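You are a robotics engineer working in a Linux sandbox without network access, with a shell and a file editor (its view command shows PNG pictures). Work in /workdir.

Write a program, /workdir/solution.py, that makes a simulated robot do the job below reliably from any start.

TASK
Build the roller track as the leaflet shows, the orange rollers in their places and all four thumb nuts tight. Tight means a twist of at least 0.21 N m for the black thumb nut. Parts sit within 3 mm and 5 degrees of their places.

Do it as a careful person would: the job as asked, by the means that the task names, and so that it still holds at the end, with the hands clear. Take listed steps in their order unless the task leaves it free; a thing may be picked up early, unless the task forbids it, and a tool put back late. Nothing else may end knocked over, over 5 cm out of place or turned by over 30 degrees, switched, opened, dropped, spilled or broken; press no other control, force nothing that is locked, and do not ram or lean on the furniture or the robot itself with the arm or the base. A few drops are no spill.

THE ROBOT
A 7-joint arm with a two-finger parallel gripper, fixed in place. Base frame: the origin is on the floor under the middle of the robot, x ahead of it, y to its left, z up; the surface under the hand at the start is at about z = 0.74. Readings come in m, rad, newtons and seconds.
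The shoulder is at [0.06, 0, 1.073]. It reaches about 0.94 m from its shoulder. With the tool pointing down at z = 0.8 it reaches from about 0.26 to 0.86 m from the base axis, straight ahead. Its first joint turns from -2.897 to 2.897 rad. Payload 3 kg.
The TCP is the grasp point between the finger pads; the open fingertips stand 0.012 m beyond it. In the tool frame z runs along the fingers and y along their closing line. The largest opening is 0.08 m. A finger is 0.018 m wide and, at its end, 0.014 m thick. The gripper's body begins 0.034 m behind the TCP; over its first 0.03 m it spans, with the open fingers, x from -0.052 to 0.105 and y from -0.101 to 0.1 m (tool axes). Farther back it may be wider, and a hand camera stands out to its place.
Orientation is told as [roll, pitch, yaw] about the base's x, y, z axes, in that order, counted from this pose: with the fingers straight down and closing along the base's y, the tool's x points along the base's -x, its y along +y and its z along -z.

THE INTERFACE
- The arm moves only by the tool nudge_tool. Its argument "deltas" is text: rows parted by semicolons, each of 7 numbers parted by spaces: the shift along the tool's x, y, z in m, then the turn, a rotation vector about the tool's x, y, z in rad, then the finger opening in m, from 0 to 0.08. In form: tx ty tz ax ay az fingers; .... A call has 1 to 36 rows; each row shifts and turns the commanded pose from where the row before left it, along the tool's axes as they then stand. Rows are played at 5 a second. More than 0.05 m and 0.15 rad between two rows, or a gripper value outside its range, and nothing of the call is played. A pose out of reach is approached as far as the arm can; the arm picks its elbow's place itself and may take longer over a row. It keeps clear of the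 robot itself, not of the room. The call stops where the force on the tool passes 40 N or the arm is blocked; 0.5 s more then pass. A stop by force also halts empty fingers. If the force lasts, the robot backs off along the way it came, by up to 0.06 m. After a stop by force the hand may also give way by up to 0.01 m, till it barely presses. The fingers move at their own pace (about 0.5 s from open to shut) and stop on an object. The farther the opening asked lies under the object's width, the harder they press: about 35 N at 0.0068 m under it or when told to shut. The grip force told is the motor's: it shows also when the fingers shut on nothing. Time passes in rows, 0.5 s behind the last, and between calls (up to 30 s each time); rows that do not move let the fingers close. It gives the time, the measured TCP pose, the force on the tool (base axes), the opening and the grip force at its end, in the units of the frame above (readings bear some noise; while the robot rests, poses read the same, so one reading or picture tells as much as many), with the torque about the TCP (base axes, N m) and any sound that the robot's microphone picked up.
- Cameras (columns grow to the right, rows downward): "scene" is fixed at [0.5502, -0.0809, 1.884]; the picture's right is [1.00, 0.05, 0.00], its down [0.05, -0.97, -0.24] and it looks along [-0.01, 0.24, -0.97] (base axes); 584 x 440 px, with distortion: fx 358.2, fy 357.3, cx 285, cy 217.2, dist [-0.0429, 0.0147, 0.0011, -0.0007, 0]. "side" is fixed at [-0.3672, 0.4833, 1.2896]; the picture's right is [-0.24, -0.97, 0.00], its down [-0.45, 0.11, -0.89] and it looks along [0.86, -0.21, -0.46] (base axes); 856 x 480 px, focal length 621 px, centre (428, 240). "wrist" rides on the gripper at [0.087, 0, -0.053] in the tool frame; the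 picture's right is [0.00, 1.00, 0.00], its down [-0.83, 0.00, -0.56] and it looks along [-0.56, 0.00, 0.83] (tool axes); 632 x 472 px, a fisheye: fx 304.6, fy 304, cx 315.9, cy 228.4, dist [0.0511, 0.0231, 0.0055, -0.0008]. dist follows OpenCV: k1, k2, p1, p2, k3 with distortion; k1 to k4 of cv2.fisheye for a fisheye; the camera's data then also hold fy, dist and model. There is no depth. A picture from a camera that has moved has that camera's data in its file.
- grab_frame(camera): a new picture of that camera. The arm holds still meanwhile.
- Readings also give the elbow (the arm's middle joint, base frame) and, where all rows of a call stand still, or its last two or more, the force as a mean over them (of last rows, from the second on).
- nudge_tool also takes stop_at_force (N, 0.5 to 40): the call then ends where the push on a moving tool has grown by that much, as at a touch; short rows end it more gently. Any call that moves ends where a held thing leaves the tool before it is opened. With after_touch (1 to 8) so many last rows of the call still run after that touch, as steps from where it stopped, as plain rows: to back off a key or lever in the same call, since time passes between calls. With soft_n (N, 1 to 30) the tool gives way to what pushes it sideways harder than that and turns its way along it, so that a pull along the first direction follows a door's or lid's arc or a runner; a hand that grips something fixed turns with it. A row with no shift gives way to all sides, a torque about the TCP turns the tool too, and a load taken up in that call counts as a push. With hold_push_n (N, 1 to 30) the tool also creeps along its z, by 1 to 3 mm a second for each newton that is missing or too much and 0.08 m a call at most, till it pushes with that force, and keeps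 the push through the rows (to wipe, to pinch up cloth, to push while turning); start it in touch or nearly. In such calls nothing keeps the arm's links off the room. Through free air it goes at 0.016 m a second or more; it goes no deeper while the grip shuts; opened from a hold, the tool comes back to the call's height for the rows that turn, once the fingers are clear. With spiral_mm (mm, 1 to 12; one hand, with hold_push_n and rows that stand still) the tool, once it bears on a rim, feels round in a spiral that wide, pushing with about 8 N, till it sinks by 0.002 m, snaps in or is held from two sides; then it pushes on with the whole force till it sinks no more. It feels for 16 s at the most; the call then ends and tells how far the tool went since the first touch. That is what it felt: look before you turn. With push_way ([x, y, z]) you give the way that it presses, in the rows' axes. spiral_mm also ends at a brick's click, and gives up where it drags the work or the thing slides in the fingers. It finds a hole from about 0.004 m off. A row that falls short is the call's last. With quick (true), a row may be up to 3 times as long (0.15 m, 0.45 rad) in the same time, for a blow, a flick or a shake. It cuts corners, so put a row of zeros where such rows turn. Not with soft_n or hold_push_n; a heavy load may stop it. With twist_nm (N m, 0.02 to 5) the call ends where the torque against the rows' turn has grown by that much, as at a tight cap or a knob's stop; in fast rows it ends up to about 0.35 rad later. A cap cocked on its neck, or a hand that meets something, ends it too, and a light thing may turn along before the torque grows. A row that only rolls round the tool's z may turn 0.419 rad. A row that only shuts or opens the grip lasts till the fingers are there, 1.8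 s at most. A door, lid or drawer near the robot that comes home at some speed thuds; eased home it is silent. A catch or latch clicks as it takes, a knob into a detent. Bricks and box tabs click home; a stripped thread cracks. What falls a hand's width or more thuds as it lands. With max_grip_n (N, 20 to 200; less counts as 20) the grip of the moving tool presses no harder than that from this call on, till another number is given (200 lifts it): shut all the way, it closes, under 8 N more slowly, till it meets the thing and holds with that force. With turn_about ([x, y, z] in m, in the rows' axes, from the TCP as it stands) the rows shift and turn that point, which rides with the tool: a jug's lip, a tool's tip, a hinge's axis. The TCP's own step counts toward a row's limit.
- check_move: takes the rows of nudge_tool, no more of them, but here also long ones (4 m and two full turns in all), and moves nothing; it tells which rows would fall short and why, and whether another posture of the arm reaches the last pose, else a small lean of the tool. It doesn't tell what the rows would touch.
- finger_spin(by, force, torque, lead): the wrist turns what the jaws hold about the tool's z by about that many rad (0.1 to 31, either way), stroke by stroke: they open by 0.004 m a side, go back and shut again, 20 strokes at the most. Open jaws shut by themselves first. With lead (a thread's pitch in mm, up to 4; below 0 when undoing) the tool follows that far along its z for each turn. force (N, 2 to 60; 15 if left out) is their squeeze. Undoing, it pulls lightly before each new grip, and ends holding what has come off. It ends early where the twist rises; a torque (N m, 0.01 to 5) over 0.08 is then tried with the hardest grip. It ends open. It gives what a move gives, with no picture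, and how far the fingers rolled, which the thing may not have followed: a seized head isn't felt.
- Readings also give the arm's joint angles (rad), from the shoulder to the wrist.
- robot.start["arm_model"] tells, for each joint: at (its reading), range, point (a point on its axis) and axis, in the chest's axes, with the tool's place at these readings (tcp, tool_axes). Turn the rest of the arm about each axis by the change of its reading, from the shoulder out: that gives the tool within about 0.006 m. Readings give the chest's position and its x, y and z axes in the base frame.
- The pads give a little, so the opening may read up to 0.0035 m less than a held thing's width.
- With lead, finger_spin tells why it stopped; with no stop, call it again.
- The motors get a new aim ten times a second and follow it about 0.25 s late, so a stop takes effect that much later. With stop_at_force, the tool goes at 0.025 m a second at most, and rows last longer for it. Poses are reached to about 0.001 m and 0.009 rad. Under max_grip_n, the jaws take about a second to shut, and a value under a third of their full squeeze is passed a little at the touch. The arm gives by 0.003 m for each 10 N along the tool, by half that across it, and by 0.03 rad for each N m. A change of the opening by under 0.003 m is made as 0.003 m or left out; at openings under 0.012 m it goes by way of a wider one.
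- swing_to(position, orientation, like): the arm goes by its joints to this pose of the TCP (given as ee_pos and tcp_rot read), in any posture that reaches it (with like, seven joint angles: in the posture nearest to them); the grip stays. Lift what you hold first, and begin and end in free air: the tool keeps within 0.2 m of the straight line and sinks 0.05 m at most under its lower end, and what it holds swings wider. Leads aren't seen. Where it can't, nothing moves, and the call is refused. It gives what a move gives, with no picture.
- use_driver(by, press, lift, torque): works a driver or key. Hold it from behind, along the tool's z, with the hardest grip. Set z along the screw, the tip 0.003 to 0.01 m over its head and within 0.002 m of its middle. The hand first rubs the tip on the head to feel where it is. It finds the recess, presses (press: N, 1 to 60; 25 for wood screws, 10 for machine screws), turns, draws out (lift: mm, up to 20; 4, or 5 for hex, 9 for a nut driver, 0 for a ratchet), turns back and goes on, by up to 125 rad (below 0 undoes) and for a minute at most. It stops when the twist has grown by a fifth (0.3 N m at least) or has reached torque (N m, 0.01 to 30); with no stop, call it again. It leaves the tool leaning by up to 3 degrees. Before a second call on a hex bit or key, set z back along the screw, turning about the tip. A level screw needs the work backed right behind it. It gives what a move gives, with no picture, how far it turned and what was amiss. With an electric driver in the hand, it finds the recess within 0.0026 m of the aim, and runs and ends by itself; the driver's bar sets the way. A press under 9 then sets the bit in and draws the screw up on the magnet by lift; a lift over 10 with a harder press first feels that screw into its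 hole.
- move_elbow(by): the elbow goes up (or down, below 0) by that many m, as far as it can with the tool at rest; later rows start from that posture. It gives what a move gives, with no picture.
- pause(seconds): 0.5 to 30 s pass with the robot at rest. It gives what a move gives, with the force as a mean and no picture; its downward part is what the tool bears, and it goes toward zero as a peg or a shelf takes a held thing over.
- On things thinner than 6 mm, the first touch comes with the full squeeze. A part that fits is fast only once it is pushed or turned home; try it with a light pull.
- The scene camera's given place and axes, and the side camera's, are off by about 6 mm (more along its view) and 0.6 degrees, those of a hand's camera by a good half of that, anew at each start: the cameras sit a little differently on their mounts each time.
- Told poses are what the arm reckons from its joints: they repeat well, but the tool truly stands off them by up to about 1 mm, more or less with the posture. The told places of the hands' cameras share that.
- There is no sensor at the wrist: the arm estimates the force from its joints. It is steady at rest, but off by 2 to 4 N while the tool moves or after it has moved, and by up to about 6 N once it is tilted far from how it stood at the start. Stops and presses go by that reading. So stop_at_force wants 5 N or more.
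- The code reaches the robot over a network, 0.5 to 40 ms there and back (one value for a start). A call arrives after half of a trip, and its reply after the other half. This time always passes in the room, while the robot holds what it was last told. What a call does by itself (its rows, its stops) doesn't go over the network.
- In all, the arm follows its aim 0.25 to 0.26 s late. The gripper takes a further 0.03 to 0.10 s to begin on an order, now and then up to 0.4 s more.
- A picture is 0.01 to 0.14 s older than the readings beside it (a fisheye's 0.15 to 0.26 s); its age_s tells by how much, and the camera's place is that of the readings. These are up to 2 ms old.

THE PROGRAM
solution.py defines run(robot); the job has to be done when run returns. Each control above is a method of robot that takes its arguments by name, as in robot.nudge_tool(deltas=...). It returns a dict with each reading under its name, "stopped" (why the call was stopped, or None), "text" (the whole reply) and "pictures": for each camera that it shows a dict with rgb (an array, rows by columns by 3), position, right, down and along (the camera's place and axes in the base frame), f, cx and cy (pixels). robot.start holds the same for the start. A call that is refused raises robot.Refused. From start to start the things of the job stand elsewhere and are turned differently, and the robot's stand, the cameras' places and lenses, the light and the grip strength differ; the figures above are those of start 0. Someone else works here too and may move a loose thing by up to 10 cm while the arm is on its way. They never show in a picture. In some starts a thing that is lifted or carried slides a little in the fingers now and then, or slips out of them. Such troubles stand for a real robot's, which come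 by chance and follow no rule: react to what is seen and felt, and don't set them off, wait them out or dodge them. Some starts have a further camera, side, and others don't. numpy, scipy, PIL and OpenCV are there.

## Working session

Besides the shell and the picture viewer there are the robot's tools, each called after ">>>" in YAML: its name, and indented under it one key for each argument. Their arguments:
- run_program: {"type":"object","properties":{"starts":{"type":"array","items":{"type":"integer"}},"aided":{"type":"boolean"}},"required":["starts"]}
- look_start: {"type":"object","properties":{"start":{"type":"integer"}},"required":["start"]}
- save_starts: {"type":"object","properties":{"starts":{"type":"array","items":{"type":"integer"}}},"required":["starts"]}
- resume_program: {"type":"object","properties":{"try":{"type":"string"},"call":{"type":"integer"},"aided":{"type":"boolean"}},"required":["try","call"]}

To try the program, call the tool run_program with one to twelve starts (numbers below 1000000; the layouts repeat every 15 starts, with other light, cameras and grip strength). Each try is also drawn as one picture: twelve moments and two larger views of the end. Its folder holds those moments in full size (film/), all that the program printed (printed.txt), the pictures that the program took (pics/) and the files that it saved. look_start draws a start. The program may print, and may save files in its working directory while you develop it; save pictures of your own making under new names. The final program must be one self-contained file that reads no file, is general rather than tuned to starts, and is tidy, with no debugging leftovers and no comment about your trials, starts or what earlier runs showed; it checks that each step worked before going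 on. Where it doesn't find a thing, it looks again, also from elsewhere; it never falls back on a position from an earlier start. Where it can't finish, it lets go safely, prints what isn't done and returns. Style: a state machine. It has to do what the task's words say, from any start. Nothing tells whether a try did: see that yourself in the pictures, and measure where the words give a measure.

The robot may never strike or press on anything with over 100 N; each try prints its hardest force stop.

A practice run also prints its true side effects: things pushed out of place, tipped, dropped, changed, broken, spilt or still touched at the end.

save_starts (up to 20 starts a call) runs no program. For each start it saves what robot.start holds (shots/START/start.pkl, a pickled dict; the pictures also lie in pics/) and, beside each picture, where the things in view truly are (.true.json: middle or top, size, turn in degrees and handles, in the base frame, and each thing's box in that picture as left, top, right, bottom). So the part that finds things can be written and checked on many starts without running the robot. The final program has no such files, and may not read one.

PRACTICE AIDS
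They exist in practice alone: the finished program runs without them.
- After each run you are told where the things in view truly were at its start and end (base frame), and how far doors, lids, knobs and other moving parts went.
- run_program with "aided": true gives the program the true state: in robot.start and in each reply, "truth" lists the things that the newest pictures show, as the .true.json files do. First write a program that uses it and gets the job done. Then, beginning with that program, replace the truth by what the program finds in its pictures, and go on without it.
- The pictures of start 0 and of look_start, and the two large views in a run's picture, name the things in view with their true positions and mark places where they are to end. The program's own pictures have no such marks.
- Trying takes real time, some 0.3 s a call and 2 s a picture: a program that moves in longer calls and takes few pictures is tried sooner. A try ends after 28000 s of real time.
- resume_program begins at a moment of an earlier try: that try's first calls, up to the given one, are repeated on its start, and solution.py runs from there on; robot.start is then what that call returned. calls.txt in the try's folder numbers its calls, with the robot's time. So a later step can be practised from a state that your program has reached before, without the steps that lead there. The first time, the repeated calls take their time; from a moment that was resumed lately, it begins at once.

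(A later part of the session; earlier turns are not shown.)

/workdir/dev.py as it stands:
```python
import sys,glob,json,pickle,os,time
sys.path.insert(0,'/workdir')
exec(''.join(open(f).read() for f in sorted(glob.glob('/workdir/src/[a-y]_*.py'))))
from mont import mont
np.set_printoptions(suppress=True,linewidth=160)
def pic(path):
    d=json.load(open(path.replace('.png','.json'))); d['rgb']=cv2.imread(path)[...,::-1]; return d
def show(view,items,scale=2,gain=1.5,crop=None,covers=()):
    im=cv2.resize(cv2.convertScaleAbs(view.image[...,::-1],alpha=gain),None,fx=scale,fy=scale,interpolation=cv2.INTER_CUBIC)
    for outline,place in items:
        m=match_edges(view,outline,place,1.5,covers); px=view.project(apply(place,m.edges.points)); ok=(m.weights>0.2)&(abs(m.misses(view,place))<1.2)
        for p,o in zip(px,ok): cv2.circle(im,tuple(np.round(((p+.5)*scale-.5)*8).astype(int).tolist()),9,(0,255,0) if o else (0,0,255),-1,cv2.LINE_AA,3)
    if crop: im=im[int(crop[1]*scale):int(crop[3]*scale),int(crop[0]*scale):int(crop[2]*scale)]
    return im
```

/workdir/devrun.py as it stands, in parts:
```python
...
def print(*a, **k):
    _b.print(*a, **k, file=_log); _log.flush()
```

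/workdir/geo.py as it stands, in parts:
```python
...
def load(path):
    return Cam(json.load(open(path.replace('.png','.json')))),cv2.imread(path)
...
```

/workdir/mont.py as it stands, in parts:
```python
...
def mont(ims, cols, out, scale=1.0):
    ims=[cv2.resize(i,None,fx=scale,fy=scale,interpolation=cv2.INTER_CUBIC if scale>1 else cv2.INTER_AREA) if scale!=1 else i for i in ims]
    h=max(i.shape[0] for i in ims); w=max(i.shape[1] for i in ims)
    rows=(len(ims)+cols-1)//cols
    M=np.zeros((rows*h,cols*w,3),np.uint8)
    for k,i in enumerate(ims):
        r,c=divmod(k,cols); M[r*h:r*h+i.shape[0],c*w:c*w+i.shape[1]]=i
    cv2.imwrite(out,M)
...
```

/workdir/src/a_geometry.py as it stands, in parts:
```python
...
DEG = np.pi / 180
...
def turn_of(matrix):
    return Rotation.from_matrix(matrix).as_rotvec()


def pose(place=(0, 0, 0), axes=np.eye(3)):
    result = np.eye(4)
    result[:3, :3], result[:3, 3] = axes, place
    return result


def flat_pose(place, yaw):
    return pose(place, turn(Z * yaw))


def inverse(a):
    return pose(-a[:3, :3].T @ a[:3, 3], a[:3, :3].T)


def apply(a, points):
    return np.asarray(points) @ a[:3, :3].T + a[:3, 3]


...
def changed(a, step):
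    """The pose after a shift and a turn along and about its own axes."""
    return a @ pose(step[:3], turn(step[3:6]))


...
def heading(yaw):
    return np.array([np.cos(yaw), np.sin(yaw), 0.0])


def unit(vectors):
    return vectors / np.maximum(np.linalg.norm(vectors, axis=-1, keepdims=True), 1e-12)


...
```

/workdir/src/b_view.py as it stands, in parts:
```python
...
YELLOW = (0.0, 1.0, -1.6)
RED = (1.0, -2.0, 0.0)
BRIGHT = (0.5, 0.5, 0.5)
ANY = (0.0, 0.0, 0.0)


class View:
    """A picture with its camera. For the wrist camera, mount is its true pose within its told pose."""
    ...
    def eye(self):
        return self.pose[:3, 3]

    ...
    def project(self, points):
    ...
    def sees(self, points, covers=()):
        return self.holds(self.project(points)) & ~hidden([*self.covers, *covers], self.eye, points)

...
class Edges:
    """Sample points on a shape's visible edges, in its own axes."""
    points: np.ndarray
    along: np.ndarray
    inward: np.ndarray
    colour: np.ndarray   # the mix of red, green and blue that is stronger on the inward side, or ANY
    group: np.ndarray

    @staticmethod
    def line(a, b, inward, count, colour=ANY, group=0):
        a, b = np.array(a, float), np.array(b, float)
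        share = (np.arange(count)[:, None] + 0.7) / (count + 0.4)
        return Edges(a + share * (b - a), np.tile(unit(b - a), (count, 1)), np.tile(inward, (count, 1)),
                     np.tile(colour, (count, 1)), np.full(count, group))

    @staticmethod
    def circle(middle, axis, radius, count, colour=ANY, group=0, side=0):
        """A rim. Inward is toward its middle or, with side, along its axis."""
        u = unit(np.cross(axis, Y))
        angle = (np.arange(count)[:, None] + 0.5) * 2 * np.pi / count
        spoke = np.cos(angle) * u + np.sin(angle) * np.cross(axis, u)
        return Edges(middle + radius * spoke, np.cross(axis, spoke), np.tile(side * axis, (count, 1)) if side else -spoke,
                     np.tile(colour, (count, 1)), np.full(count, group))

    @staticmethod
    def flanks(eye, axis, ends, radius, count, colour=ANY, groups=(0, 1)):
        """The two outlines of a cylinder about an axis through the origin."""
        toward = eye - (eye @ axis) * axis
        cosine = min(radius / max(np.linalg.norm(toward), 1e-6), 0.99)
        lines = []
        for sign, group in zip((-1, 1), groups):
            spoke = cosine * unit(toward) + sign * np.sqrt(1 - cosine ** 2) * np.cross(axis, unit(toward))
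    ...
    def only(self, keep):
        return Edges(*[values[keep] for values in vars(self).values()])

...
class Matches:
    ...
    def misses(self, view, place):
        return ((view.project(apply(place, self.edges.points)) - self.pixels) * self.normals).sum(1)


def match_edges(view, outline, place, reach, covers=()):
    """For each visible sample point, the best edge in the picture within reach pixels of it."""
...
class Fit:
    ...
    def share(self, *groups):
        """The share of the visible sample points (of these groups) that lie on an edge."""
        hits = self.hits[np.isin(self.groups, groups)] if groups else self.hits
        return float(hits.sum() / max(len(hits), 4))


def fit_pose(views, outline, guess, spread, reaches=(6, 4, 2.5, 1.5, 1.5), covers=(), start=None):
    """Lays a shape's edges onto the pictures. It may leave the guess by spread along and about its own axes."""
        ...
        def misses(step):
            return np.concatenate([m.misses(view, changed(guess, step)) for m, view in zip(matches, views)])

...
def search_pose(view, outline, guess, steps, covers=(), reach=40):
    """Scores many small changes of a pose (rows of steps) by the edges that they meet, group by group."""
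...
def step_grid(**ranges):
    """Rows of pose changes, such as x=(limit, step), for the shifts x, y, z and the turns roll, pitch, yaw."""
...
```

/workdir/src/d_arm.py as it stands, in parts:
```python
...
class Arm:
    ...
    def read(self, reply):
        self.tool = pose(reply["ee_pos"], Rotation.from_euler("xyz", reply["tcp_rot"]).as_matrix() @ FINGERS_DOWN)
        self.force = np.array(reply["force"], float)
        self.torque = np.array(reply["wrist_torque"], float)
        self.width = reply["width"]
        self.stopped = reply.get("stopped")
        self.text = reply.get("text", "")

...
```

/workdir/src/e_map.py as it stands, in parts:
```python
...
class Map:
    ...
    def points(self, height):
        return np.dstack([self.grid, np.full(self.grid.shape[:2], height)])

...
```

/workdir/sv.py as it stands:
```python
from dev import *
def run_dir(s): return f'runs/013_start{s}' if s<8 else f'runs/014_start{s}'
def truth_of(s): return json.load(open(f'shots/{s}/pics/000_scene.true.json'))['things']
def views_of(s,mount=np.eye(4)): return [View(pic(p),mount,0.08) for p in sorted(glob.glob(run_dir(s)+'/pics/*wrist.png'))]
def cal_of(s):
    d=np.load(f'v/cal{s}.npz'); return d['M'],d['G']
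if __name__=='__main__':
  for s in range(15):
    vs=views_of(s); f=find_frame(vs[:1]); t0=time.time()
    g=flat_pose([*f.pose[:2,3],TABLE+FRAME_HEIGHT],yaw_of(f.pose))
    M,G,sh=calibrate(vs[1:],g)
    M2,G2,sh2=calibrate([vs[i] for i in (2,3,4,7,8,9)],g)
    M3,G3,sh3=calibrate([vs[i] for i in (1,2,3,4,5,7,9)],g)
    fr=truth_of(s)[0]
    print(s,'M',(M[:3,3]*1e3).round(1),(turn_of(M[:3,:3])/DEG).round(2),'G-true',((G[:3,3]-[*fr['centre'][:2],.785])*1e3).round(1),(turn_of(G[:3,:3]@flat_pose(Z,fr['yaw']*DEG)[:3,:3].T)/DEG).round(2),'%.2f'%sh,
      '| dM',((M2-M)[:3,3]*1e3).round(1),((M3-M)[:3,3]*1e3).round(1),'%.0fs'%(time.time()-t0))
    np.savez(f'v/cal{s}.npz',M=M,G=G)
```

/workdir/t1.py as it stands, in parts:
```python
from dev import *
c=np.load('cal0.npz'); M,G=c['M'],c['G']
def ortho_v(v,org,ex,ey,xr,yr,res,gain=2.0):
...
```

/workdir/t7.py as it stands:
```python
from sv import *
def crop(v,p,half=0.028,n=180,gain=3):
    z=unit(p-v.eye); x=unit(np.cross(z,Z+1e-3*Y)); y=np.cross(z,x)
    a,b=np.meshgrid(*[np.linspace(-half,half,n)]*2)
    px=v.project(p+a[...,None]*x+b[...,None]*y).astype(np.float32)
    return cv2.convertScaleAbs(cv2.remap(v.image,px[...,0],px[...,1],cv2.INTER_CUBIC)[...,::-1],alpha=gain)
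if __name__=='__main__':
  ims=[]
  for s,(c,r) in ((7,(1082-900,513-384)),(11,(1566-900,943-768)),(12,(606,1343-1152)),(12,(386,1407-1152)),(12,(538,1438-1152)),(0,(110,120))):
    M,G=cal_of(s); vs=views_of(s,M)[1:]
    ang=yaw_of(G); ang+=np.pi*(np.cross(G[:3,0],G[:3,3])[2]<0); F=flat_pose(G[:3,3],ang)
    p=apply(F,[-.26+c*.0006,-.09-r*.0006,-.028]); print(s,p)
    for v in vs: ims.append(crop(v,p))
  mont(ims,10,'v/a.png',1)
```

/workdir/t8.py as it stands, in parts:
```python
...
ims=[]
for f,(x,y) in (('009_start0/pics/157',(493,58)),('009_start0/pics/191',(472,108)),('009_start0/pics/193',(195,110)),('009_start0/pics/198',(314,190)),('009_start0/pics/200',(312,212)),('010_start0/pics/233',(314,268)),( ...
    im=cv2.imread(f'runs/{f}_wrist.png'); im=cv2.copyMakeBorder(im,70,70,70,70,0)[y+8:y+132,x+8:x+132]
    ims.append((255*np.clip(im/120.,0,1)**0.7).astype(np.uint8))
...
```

View /workdir/v/a.png

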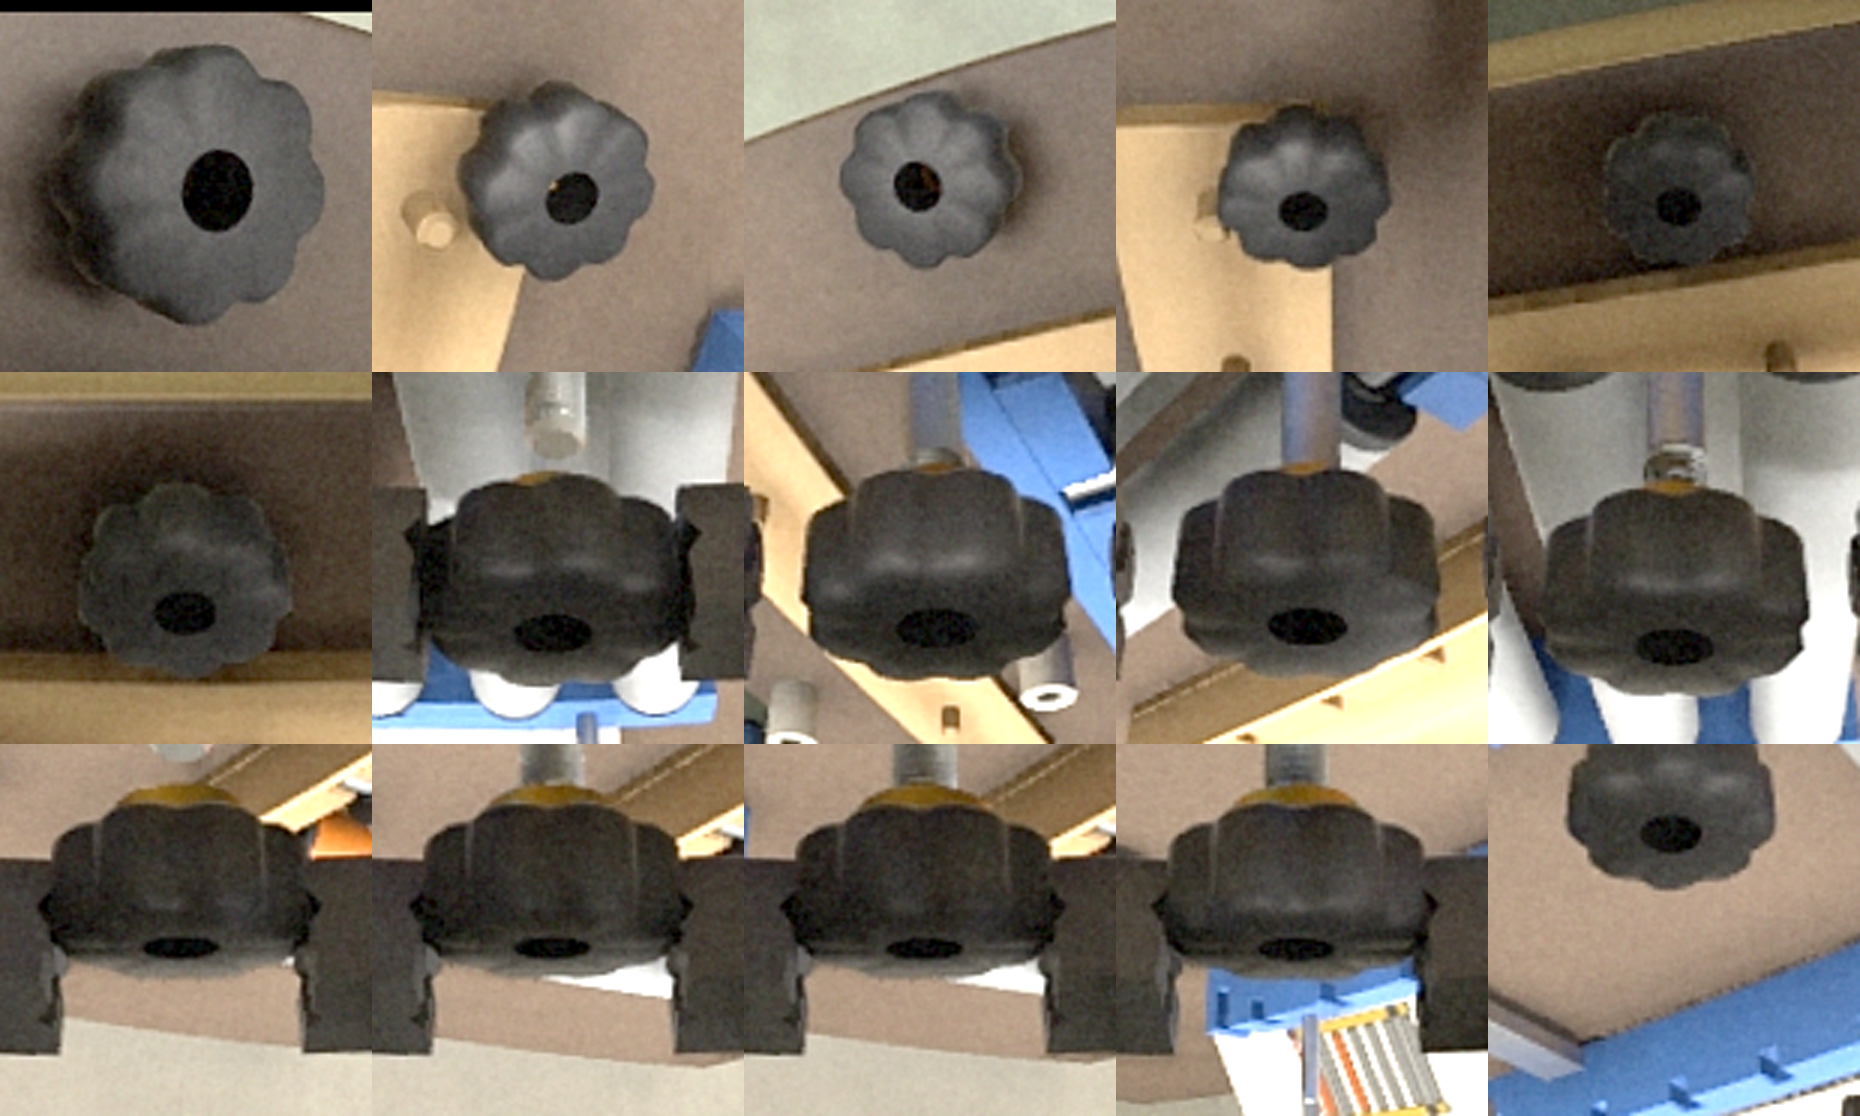

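```bash
cd /workdir
python3 - <<'E'
s=open('/workdir/src/b_view.py').read()
s=s.replace('''BRIGHT = (0.5, 0.5, 0.5)
''','''BRIGHT = (0.5, 0.5, 0.5)
DARK = (-0.8, -0.7, -0.4)
''')
s=s.replace('''    @staticmethod
    def joined(parts):''','''    @staticmethod
    def silhouette(eye, surface, count, colour=ANY, group=0):
        """The outline of a stout solid about the origin, from points all over its surface."""
        u = unit(np.cross(eye, [0.1, 0.2, 0.9]))
        v = np.cross(unit(eye), u)
        flat = (surface @ u + 1j * surface @ v) / ((eye - surface) @ unit(eye))
        sector = (np.angle(flat) % (2 * np.pi) * count / (2 * np.pi)).astype(int) % count
        order = np.lexsort((abs(flat), sector))
        rim = order[np.r_[np.diff(sector[order]) > 0, True]]
        way = np.roll(flat[rim], -1) - np.roll(flat[rim], 1)
        along = unit(way.real[:, None] * u + way.imag[:, None] * v)
        return Edges(surface[rim], along, np.cross(unit(eye), along), np.tile(colour, (len(rim), 1)),
                     np.full(len(rim), group))

    @staticmethod
    def joined(parts):''')
open('/workdir/src/b_view.py','w').write(s)
E
cat > src/c_tparts.py <<'E'

# ------------------------------------------------------------------ the loose parts
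# A part's origin lies in its middle. Long parts run along their x; spacers and nuts stand along their z.

SIDES, ENDS, HOLES = range(3)
HOLE_X, BORE = 0.110, 0.0048


def roller_outline(eye):
    parts = [Edges.flanks(eye, X, (-0.083, 0.083), 0.014, 40)]
    for s in (-1, 1):
        parts.append(Edges.flanks(eye, X, (s * 0.092, s * 0.102), 0.004, 4, groups=(ENDS, ENDS)))
        for x, radius, count, colour in ((0.085, 0.014, 28, BRIGHT), (0.103, 0.0036, 12, ANY)):
            rim = Edges.circle(s * x * X, X, radius, count, colour, ENDS, -s)
            parts.append(rim.only(((rim.points - s * x * X) * unit(eye - rim.points)).sum(1) > 0.3 * radius))
    edges = Edges.joined(parts)
    edges.group[:80] = SIDES
    return edges


def slab_outline(half, colour, corner=0.0):
    """The outline of a rectangular block of one colour."""
    def outline(eye):
        lines = []
        for axis, (u, v) in enumerate(((1, 2), (0, 2), (0, 1))):
            for a, b in ((-1, -1), (-1, 1), (1, -1), (1, 1)):
                if (a * eye[u] > half[u]) != (b * eye[v] > half[v]):
                    middle = np.zeros(3)
                    middle[[u, v]] = a * half[u], b * half[v]
                    run = np.eye(3)[axis] * (half[axis] - corner)
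                    if run[axis] > 0:
                        lines.append(Edges.line(middle - run, middle + run, -np.sign(middle), int(run[axis] * 280) + 4,
                                                colour, ENDS if axis else SIDES))
        return Edges.joined(lines)
    return outline


def bar_outline(thickness, colour):
    """A keeper or a rail: the outline of its top face, or of its whole where it has a colour, and its holes."""
    top = thickness / 2
    body = slab_outline((0.145, 0.011, top), colour)

    def outline(eye):
        edges = body(eye)
        if colour == ANY:
            edges = slab_outline((0.145, 0.011, 0), colour)(eye - top * Z)
            edges.points += top * Z
        holes = [Edges.circle(np.array([s * HOLE_X, 0, top]), Z, BORE, 14, DARK, HOLES) for s in (-1, 1)]
        return Edges.joined([edges, *holes])
    return outline


def spacer_outline(eye):
    up = 1 if eye[2] > 0 else -1
    end = Z * up * 0.011
    rim = Edges.circle(end, Z, 0.009, 24, ANY, ENDS)
    foot = Edges.circle(-end, Z, 0.009, 24, ANY, ENDS)
    foot.inward = np.tile(Z * up, (24, 1))
    facing = (foot.points[:, :2] * (eye - foot.points)[:, :2]).sum(1) > 0.002 * np.linalg.norm(eye)
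    parts = [rim.only(~facing), foot.only(facing)]
    if abs(eye[2]) - 0.011 > 0.25 * np.linalg.norm(eye):
        parts.append(Edges.circle(end, Z, BORE, 16, DARK, HOLES))
    else:
        parts[0] = rim.only(facing if abs(eye[2]) < 0.011 else ~facing)
    if np.hypot(*eye[:2]) > 0.25 * abs(eye[2]):
        parts.append(Edges.flanks(eye, Z, (-0.010, 0.010), 0.009, int(10 * np.hypot(*unit(eye)[:2])), groups=(SIDES, SIDES)))
    return Edges.joined(parts)


def nut_surface(top=0.0089, low=-0.0040, base=0.0130, lobe=0.0018, fillet=0.0025, hub=0.008):
    angle = np.arange(192) * 2 * np.pi / 192
    spokes = np.stack([np.cos(angle), np.sin(angle), 0 * angle], 1)
    radius = base + lobe * abs(np.cos(4 * angle))[:, None]
    rings = [spokes * (radius - fillet * (1 - np.cos(a))) + Z * (top - fillet * (1 - np.sin(a))) for a in np.linspace(0, 1.5, 5)]
    rings += [spokes * radius + Z * z for z in np.linspace(low, top - fillet, 8)[:-1]]
    return np.concatenate(rings)


NUT_SURFACE = nut_surface()


def nut_outline(eye):
    parts = [Edges.silhouette(eye, NUT_SURFACE, 48, DARK, SIDES)]
    if eye[2] - 0.009 > 0.2 * np.linalg.norm(eye):
        parts.append(Edges.circle(Z * 0.0089, Z, 0.0042, 16, (-1.5, -1.5, -1.5), HOLES))
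    return Edges.joined(parts)


def leaflet_outline(eye):
    w, h = 0.215, 0.2
    return Edges.joined([Edges.line((-w, 0, 0), (w, 0, 0), Z, 40, BRIGHT, SIDES),
                         *[Edges.line((s * w, 0, 0), (s * w, 0, h), -s * X, 20, BRIGHT, ENDS) for s in (-1, 1)]])
E
cat > t9.py <<'E'
from sv import *
from t7 import crop
def joint_fit(views,make,p0,guess,spread,pspread,reaches=(5,3,2,1.5,1.5)):
    """fits pose and shape numbers together, by re-matching with finite differences on a score"""
    from scipy.optimize import minimize
    def cost(p):
        f=fit_pose(views,make(p),guess,spread,reaches[1:]); c=0
        for v in views:
            m=match_edges(v,make(p),f.pose,2); c+=(m.weights*np.exp(-m.misses(v,f.pose)**2/1.0)).sum()/max(len(m.weights),1)
        return -c
    r=minimize(cost,p0,method='Nelder-Mead',options=dict(maxfev=120,initial_simplex=np.vstack([p0,p0+np.diag(pspread)])))
    return r.x,r.fun
if __name__=='__main__':
  d=np.load('cal0.npz'); M=d['M']
  print(M[:3,3])
  vs=[View(pic(f'runs/009_start0/pics/{n}_wrist.png'),M,0.08) for n in (157,186,191,193,195,198,200,209,211)]+[View(pic('runs/010_start0/pics/240_wrist.png'),M,0.03)]
  g=pose([.3411,.3085,.757]); V=[v for v in vs if v.sees(g[:3,3])]
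  fs=[fit_pose(V,nut_outline,changed(g,[0,0,0,0,0,a]),[.005,.005,.005,.2,.2,.3]) for a in np.arange(0,45,9)*DEG]
  f=max(fs,key=lambda f:f.share()); print([round(f.share(),2) for f in fs],f.pose[:3,3],turn_of(f.pose[:3,:3])/DEG)
  def make(p):
    S=nut_surface(0.0089,*p*1e-3)
    def o(eye): 
        e=nut_outline(eye); return Edges.joined([Edges.silhouette(eye,S,48,DARK,SIDES),e.only(e.group==HOLES)])
    return o
  p,c=joint_fit(V,make,np.array([-4,13,1.8,2.5]),f.pose,[.005,.005,.005,.01,.01,.3],[1,.5,.5,1]); print(p,c)
  f=fit_pose(V,make(p),f.pose,[.005,.005,.005,.2,.2,.3]); print(f.share(),f.pose[:3,3],turn_of(f.pose[:3,:3])/DEG)
  ims=[]
  for v in V:
    x,y=v.project(f.pose[:3,3]); im=show(v,[(make(p),f.pose)],4,3); im=cv2.copyMakeBorder(im,200,200,200,200,0); ims.append(im[int(y*4):int(y*4)+400,int(x*4):int(x*4)+400])
  mont(ims,4,'v/a.png')
E
time python3 t9.py
```

```text
[ 0.00122305 -0.00264099 -0.00136505]
[0.71, 0.71, 0.71, 0.64, 0.7] [0.34122291 0.30885273 0.75689633] [ 0.5142978  -0.55273276  4.23544978]
[-1.41800774 12.9952645   1.96581713  2.09765156] -6.478858902321276
0.8710841084001002 [0.3410825  0.3088113  0.75670213] [0.16275279 0.64214649 4.4852549 ]
real	0m29.270s
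user	0m55.962s
sys	0m1.270s
```

View /workdir/v/a.png

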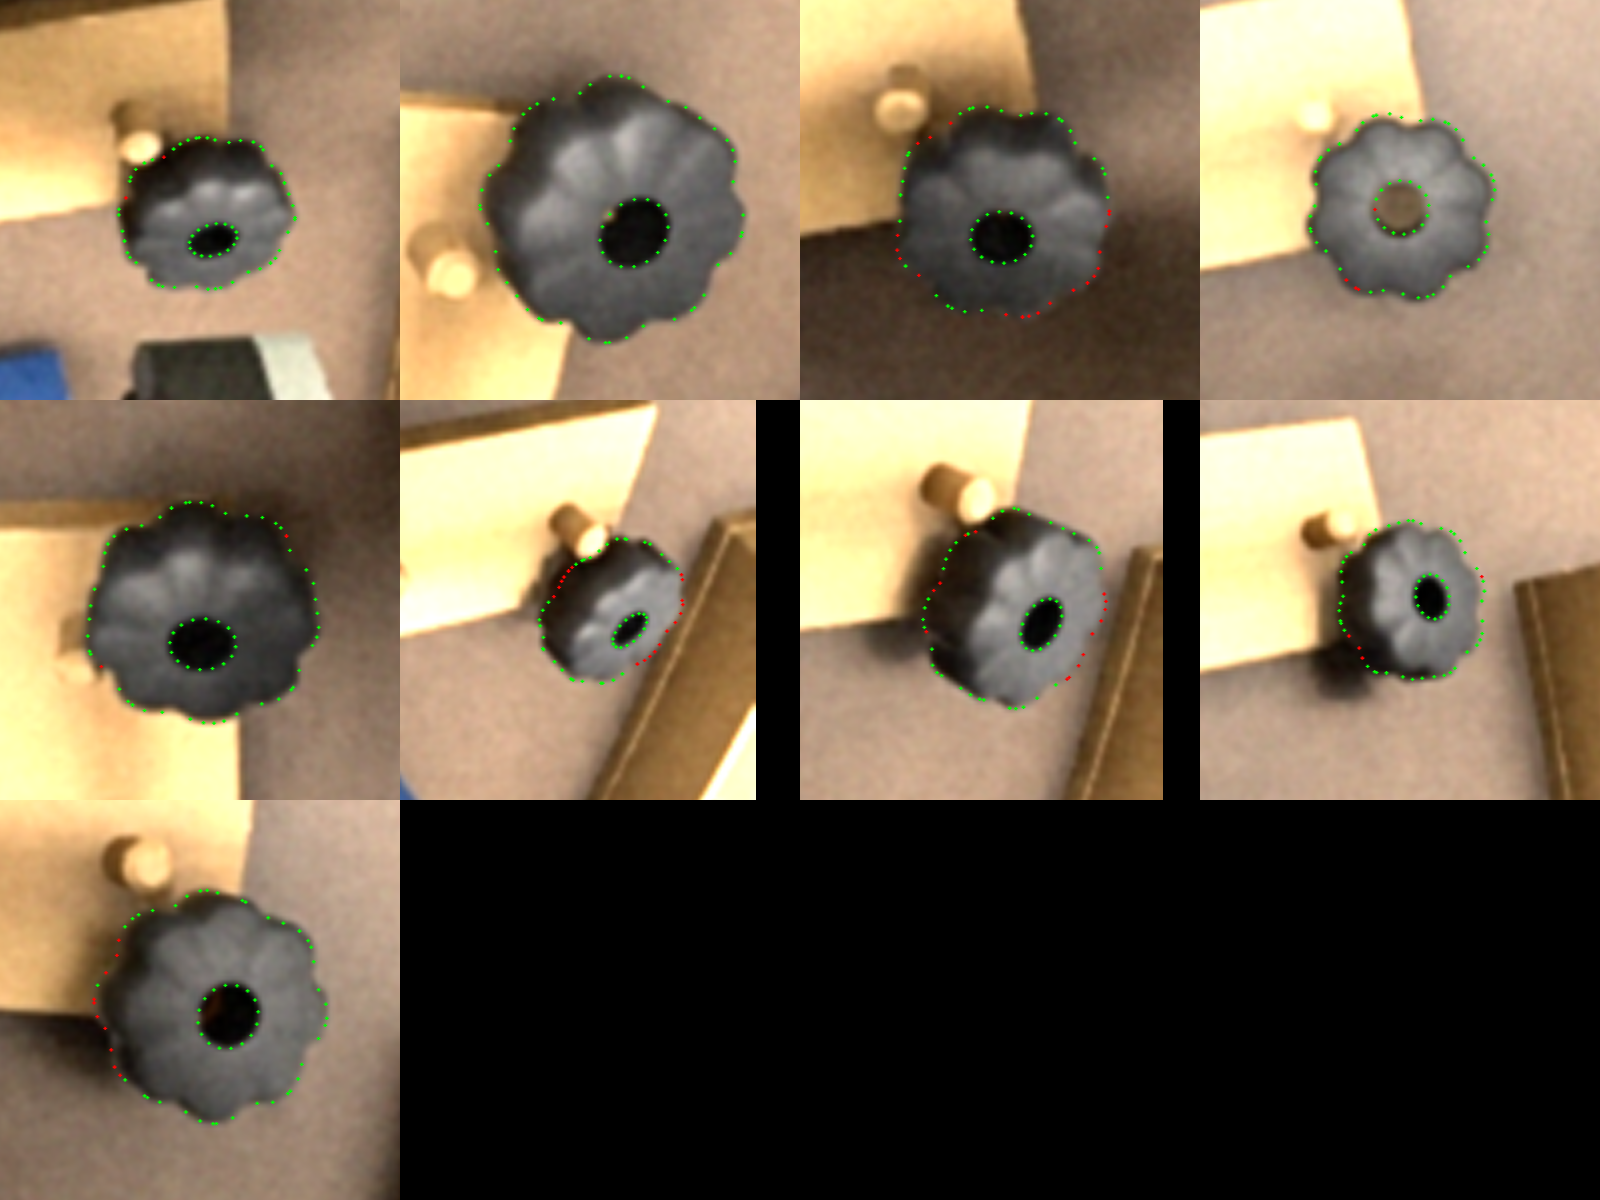

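```bash
cd /workdir && cat > t10.py <<'E'
from sv import *
from scipy.optimize import minimize
d=np.load('cal0.npz'); M=d['M']; G=d['G']
def V(f,w): return View(pic(f'runs/{f}_wrist.png'),M,w)
def zoom(v,o,P,s=4,n=400,gain=3,at=None):
    x,y=v.project(P[:3,3] if at is None else apply(P,at)); im=show(v,[(o,P)],s,gain); im=cv2.copyMakeBorder(im,n,n,n,n,0); return im[int(y*s)+n//2:int(y*s)+n*3//2,int(x*s)+n//2:int(x*s)+n*3//2]
if __name__=='__main__':
  sets=[]
  for f,w in (('010_start0/pics/240',.027),('010_start0/pics/248',.037),('010_start0/pics/251',.037),('010_start0/pics/254',.037),('011_start0/pics/054',.027)):
    v=V(f,w); sets.append(([v],pose(v.tool[:3,3]-Z*0.0),[.004,.004,.004,.03,.03,.3]))
  sets.append(([V('009_start0/pics/157',.08),V('009_start0/pics/209',.08),V('009_start0/pics/211',.08),V('009_start0/pics/204',.08)],pose([.4453,.1127,.749]),[.004,.004,.004,.01,.01,.3]))
  def make(p):
    S=nut_surface(0.0089,*p*1e-3)
    def o(eye):
        e=nut_outline(eye); return Edges.joined([Edges.silhouette(eye,S,48,DARK,SIDES),e.only(e.group==HOLES)])
    return o
  p0=np.array([-1.5,13,1.9,2.2]); P=[]
  for vs,g,sp in sets:
    fs=[fit_pose(vs,make(p0),changed(g,[0,0,z,0,0,a]),sp,(10,6,4,2.5,1.5)) for a in np.arange(0,45,11.25)*DEG for z in (-.008,-.004,0)]
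    f=max(fs,key=lambda f:f.share()); P.append(f.pose); print(f.share(),apply(inverse(G),f.pose[:3,3]))
  def cost(p):
    c=0;o=make(p)
    for (vs,g,sp),q in zip(sets,P):
        f=fit_pose(vs,o,q,sp,(2,1.5))
        for v in vs:
            m=match_edges(v,o,f.pose,2); c+=(m.weights*np.exp(-m.misses(v,f.pose)**2/1.0)).sum()/max(len(m.weights),1)
    return -c
  r=minimize(cost,p0,method='Nelder-Mead',options=dict(maxfev=100,initial_simplex=np.vstack([p0,p0+np.diag([1,.5,.5,1])]))); print(r.x,r.fun)
  ims=[]
  for (vs,g,sp),q in zip(sets,P):
    f=fit_pose(vs,make(r.x),q,sp,(2,1.5)); print(f.share(),apply(inverse(G),f.pose[:3,3]),f.pose[:3,2],f.doubt); ims+=[zoom(v,make(r.x),f.pose,gain=4) for v in vs[:3]]
  mont(ims,4,'v/a.png')
E
time python3 t10.py
```

```text
0.9347826086956522 [-0.11893504 -0.10314892  0.07285013]
0.8701295836262388 [-0.11926669 -0.10374387  0.0550035 ]
1.0 [-0.11940196 -0.10325969  0.05173574]
0.9375 [-0.1184571  -0.10453185  0.04891243]
0.9215686274509803 [-0.11776737 -0.10582127  0.0719005 ]
0.92578125 [ 0.01566606 -0.2406032  -0.03606185]
[-1.78803495 13.06693527  1.86109435  2.44245754] -7.262257360488016
0.9347826086956522 [-0.11887594 -0.10197354  0.07227772] [-0.00621218 -0.0076158   0.9999517 ] [0.00075349 0.00024029 0.0004391  0.0144692  0.01452741 0.0368265 ]
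0.893428272288445 [-0.11924726 -0.10290457  0.05466079] [-0.00657758 -0.0178428   0.99981917] [0.00046535 0.00022155 0.00028215 0.01403861 0.01164325 0.02972813]
1.0 [-0.11891649 -0.10349316  0.05154514] [-0.003247    0.00381009  0.99998747] [0.00019258 0.00041611 0.00026622 0.01131686 0.01205219 0.02771168]
0.9375 [-0.11881514 -0.10403149  0.04866957] [ 0.00101153 -0.00527488  0.99998558] [0.00024196 0.00043047 0.00027401 0.01173018 0.01235357 0.02565352]
0.9787234042553191 [-0.11849125 -0.10459033  0.07153168] [-0.00216139 -0.02094149  0.99977837] [0.00041373 0.00096337 0.00036121 0.01284566 0.01324839 0.0441071 ]
0.91796875 [ 0.01567446 -0.24059608 -0.03595297] [-0.00044864  0.00124598  0.99999912] [0.00006611 0.00006402 0.00011954 0.00806923 0.00814146 0.01500465]
real	0m19.636s
user	0m36.535s
sys	0m1.431s
```

View /workdir/v/a.png

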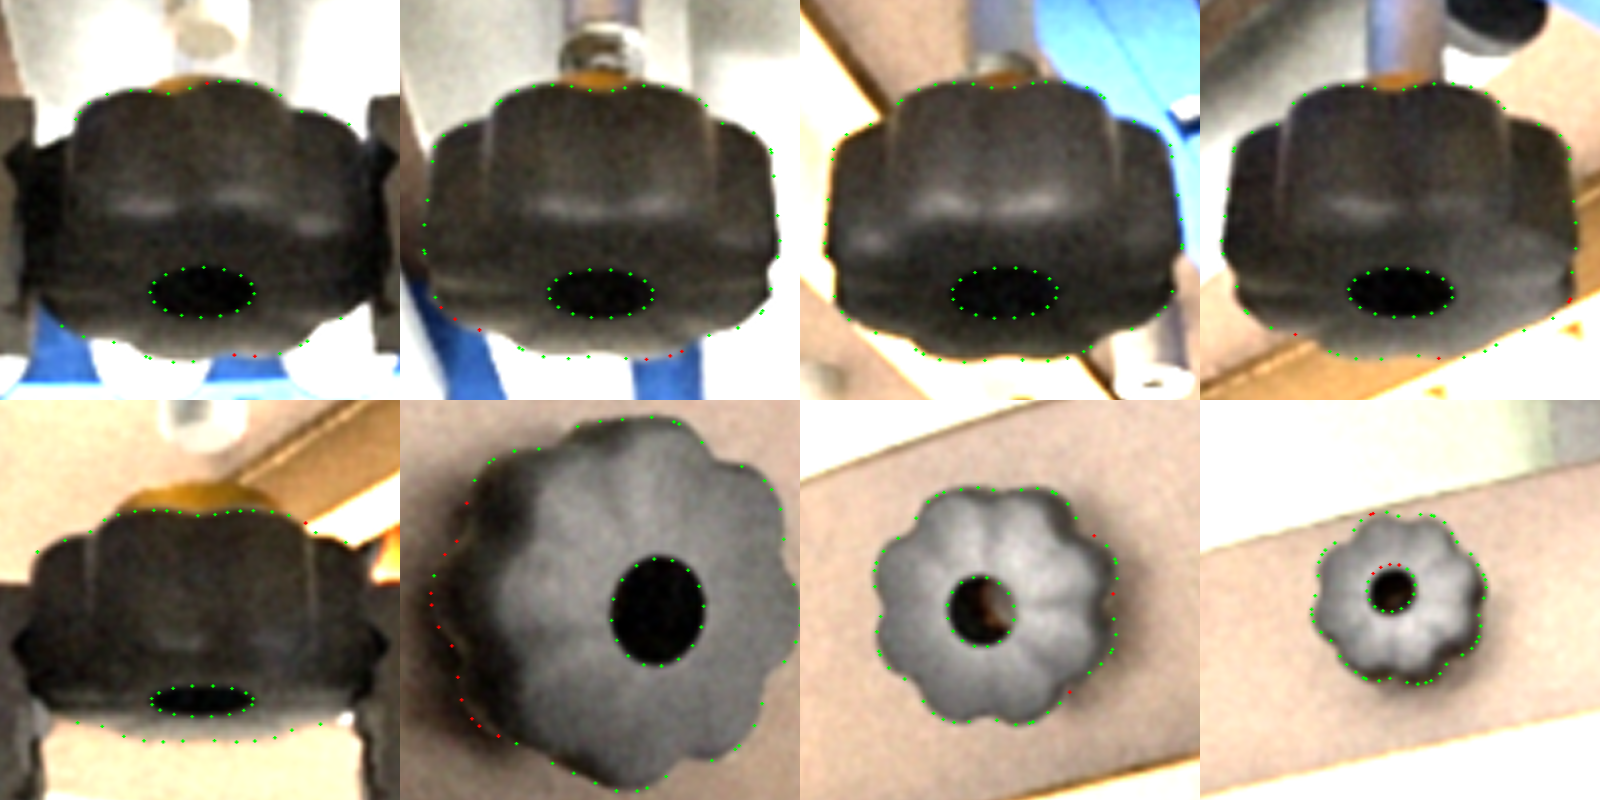

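```bash
cd /workdir && sed -i 's/def nut_surface(top=0.0089, low=-0.0040, base=0.0130, lobe=0.0018, fillet=0.0025, hub=0.008)/def nut_surface(top=0.009, low=-0.0017, base=0.01305, lobe=0.00187, fillet=0.0024)/; s/Z \* 0.0089, Z, 0.0042/Z * 0.009, Z, 0.0042/' src/c_tparts.py && ls runs/007_start0/pics | grep wrist.png | tr '\n' ' ' && cat > t11.py <<'E'
from t10 import *
keeper=bar_outline(.006,ANY); rail=bar_outline(.012,YELLOW); stop=slab_outline((.114,.004,.0375),RED,.005)
ims=[]
def go(f,w,o,g,sp,grid=None):
    v=V(f,w)
    if callable(g): g=g(v)
    st=None
    if grid is not None: st=grid[search_pose(v,o,g,grid).argmax()]
    r=fit_pose([v],o,g,sp,start=st); print(f,'%.2f'%r.share(),[round(r.share(k),2) for k in range(3)],r.pose[:3,3].round(4),'tool',(apply(inverse(v.tool),r.pose[:3,3])*1e3).round(1),(turn_of(g[:3,:3].T@r.pose[:3,:3])/DEG).round(1),(r.doubt*1e3).round(1))
    ims.append(show(v,[(o,r.pose)],1.5,1.8))
def held(dz,dx=0): return lambda v: flat_pose(v.tool[:3,3]+Z*dz+heading(facing(v.tool))*dx,facing(v.tool))
if __name__=='__main__':
  go('007_start0/pics/003',.04,roller_outline,flat_pose([.248,.436,.766],136*DEG),[.005,.005,.002,0,.01,.03])
  go('007_start0/pics/008',.027,roller_outline,held(0,.015),[.02,.001,.005,0,.05,.01],step_grid(x=(.02,.001),z=(.004,.001)))
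  go('009_start0/pics/098',.03,stop,flat_pose([.852,-.075,.7835],28*DEG),[.005,.005,.002,0.01,.01,.03])
  go('009_start0/pics/105',.008,stop,held(-.03,.015),[.02,.001,.005,0.005,.05,.01],step_grid(x=(.03,.001),z=(.01,.001)))
  go('009_start0/pics/113',.04,keeper,flat_pose([.757,.104,.757],28*DEG),[.005,.005,.002,0.01,.01,.03])
  go('009_start0/pics/121',.022,keeper,held(-.006,.02),[.02,.001,.005,0.005,.05,.01],step_grid(x=(.02,.001),z=(.004,.001)))
  mont(ims,2,'v/a.png')
E
python3 t11.py
```

```text
000_wrist.png 003_wrist.png 008_wrist.png 010_wrist.png 013_wrist.png 016_wrist.png 020_wrist.png 022_wrist.png 027_wrist.png 029_wrist.png 032_wrist.png 035_wrist.png 039_wrist.png 042_wrist.png 047_wrist.png 049_wrist.png 052_wrist.png 055_wrist.png 059_wrist.png 007_start0/pics/003 0.86 [0.97, 0.65, 0.0] [0.2483 0.4364 0.7661] tool [-0.9 -0.6 63.7] [ 0.   0.  -0.4] [0.1 0.1 0.4 0.  4.  1.1]
007_start0/pics/008 0.78 [1.0, 0.22, 0.0] [0.2374 0.4457 0.767 ] tool [-15.1   0.    1. ] [ 0.  -0.1 -0.3] [0.1 0.1 0.3 0.  4.5 1.2]
009_start0/pics/098 1.00 [1.0, 1.0, 0.0] [ 0.8537 -0.0744  0.7828] tool [-37.3  -0.1  68.1] [-0.   0.1 -0. ] [0.3 0.1 1.  2.8 7.5 0.9]
009_start0/pics/105 0.84 [0.84, 0.0, 0.0] [0.6929 0.1878 0.8319] tool [-15.1  -0.1  28.9] [ 0.   0.  -0.1] [20.   0.2  0.8  4.9 14.4  1.4]
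009_start0/pics/113 0.95 [1.0, 0.0, 0.71] [0.7578 0.1046 0.7577] tool [-30.7   0.3  41. ] [-0.  -0.2 -0. ] [ 0.2  0.1  0.6 10.   6.3  0.8]
009_start0/pics/121 0.83 [0.97, 0.0, 0.43] [0.6567 0.3849 0.8533] tool [-23.2   0.2   1.3] [-0.  -0.   0.3] [0.2 0.1 0.7 5.  7.8 1.2]
```

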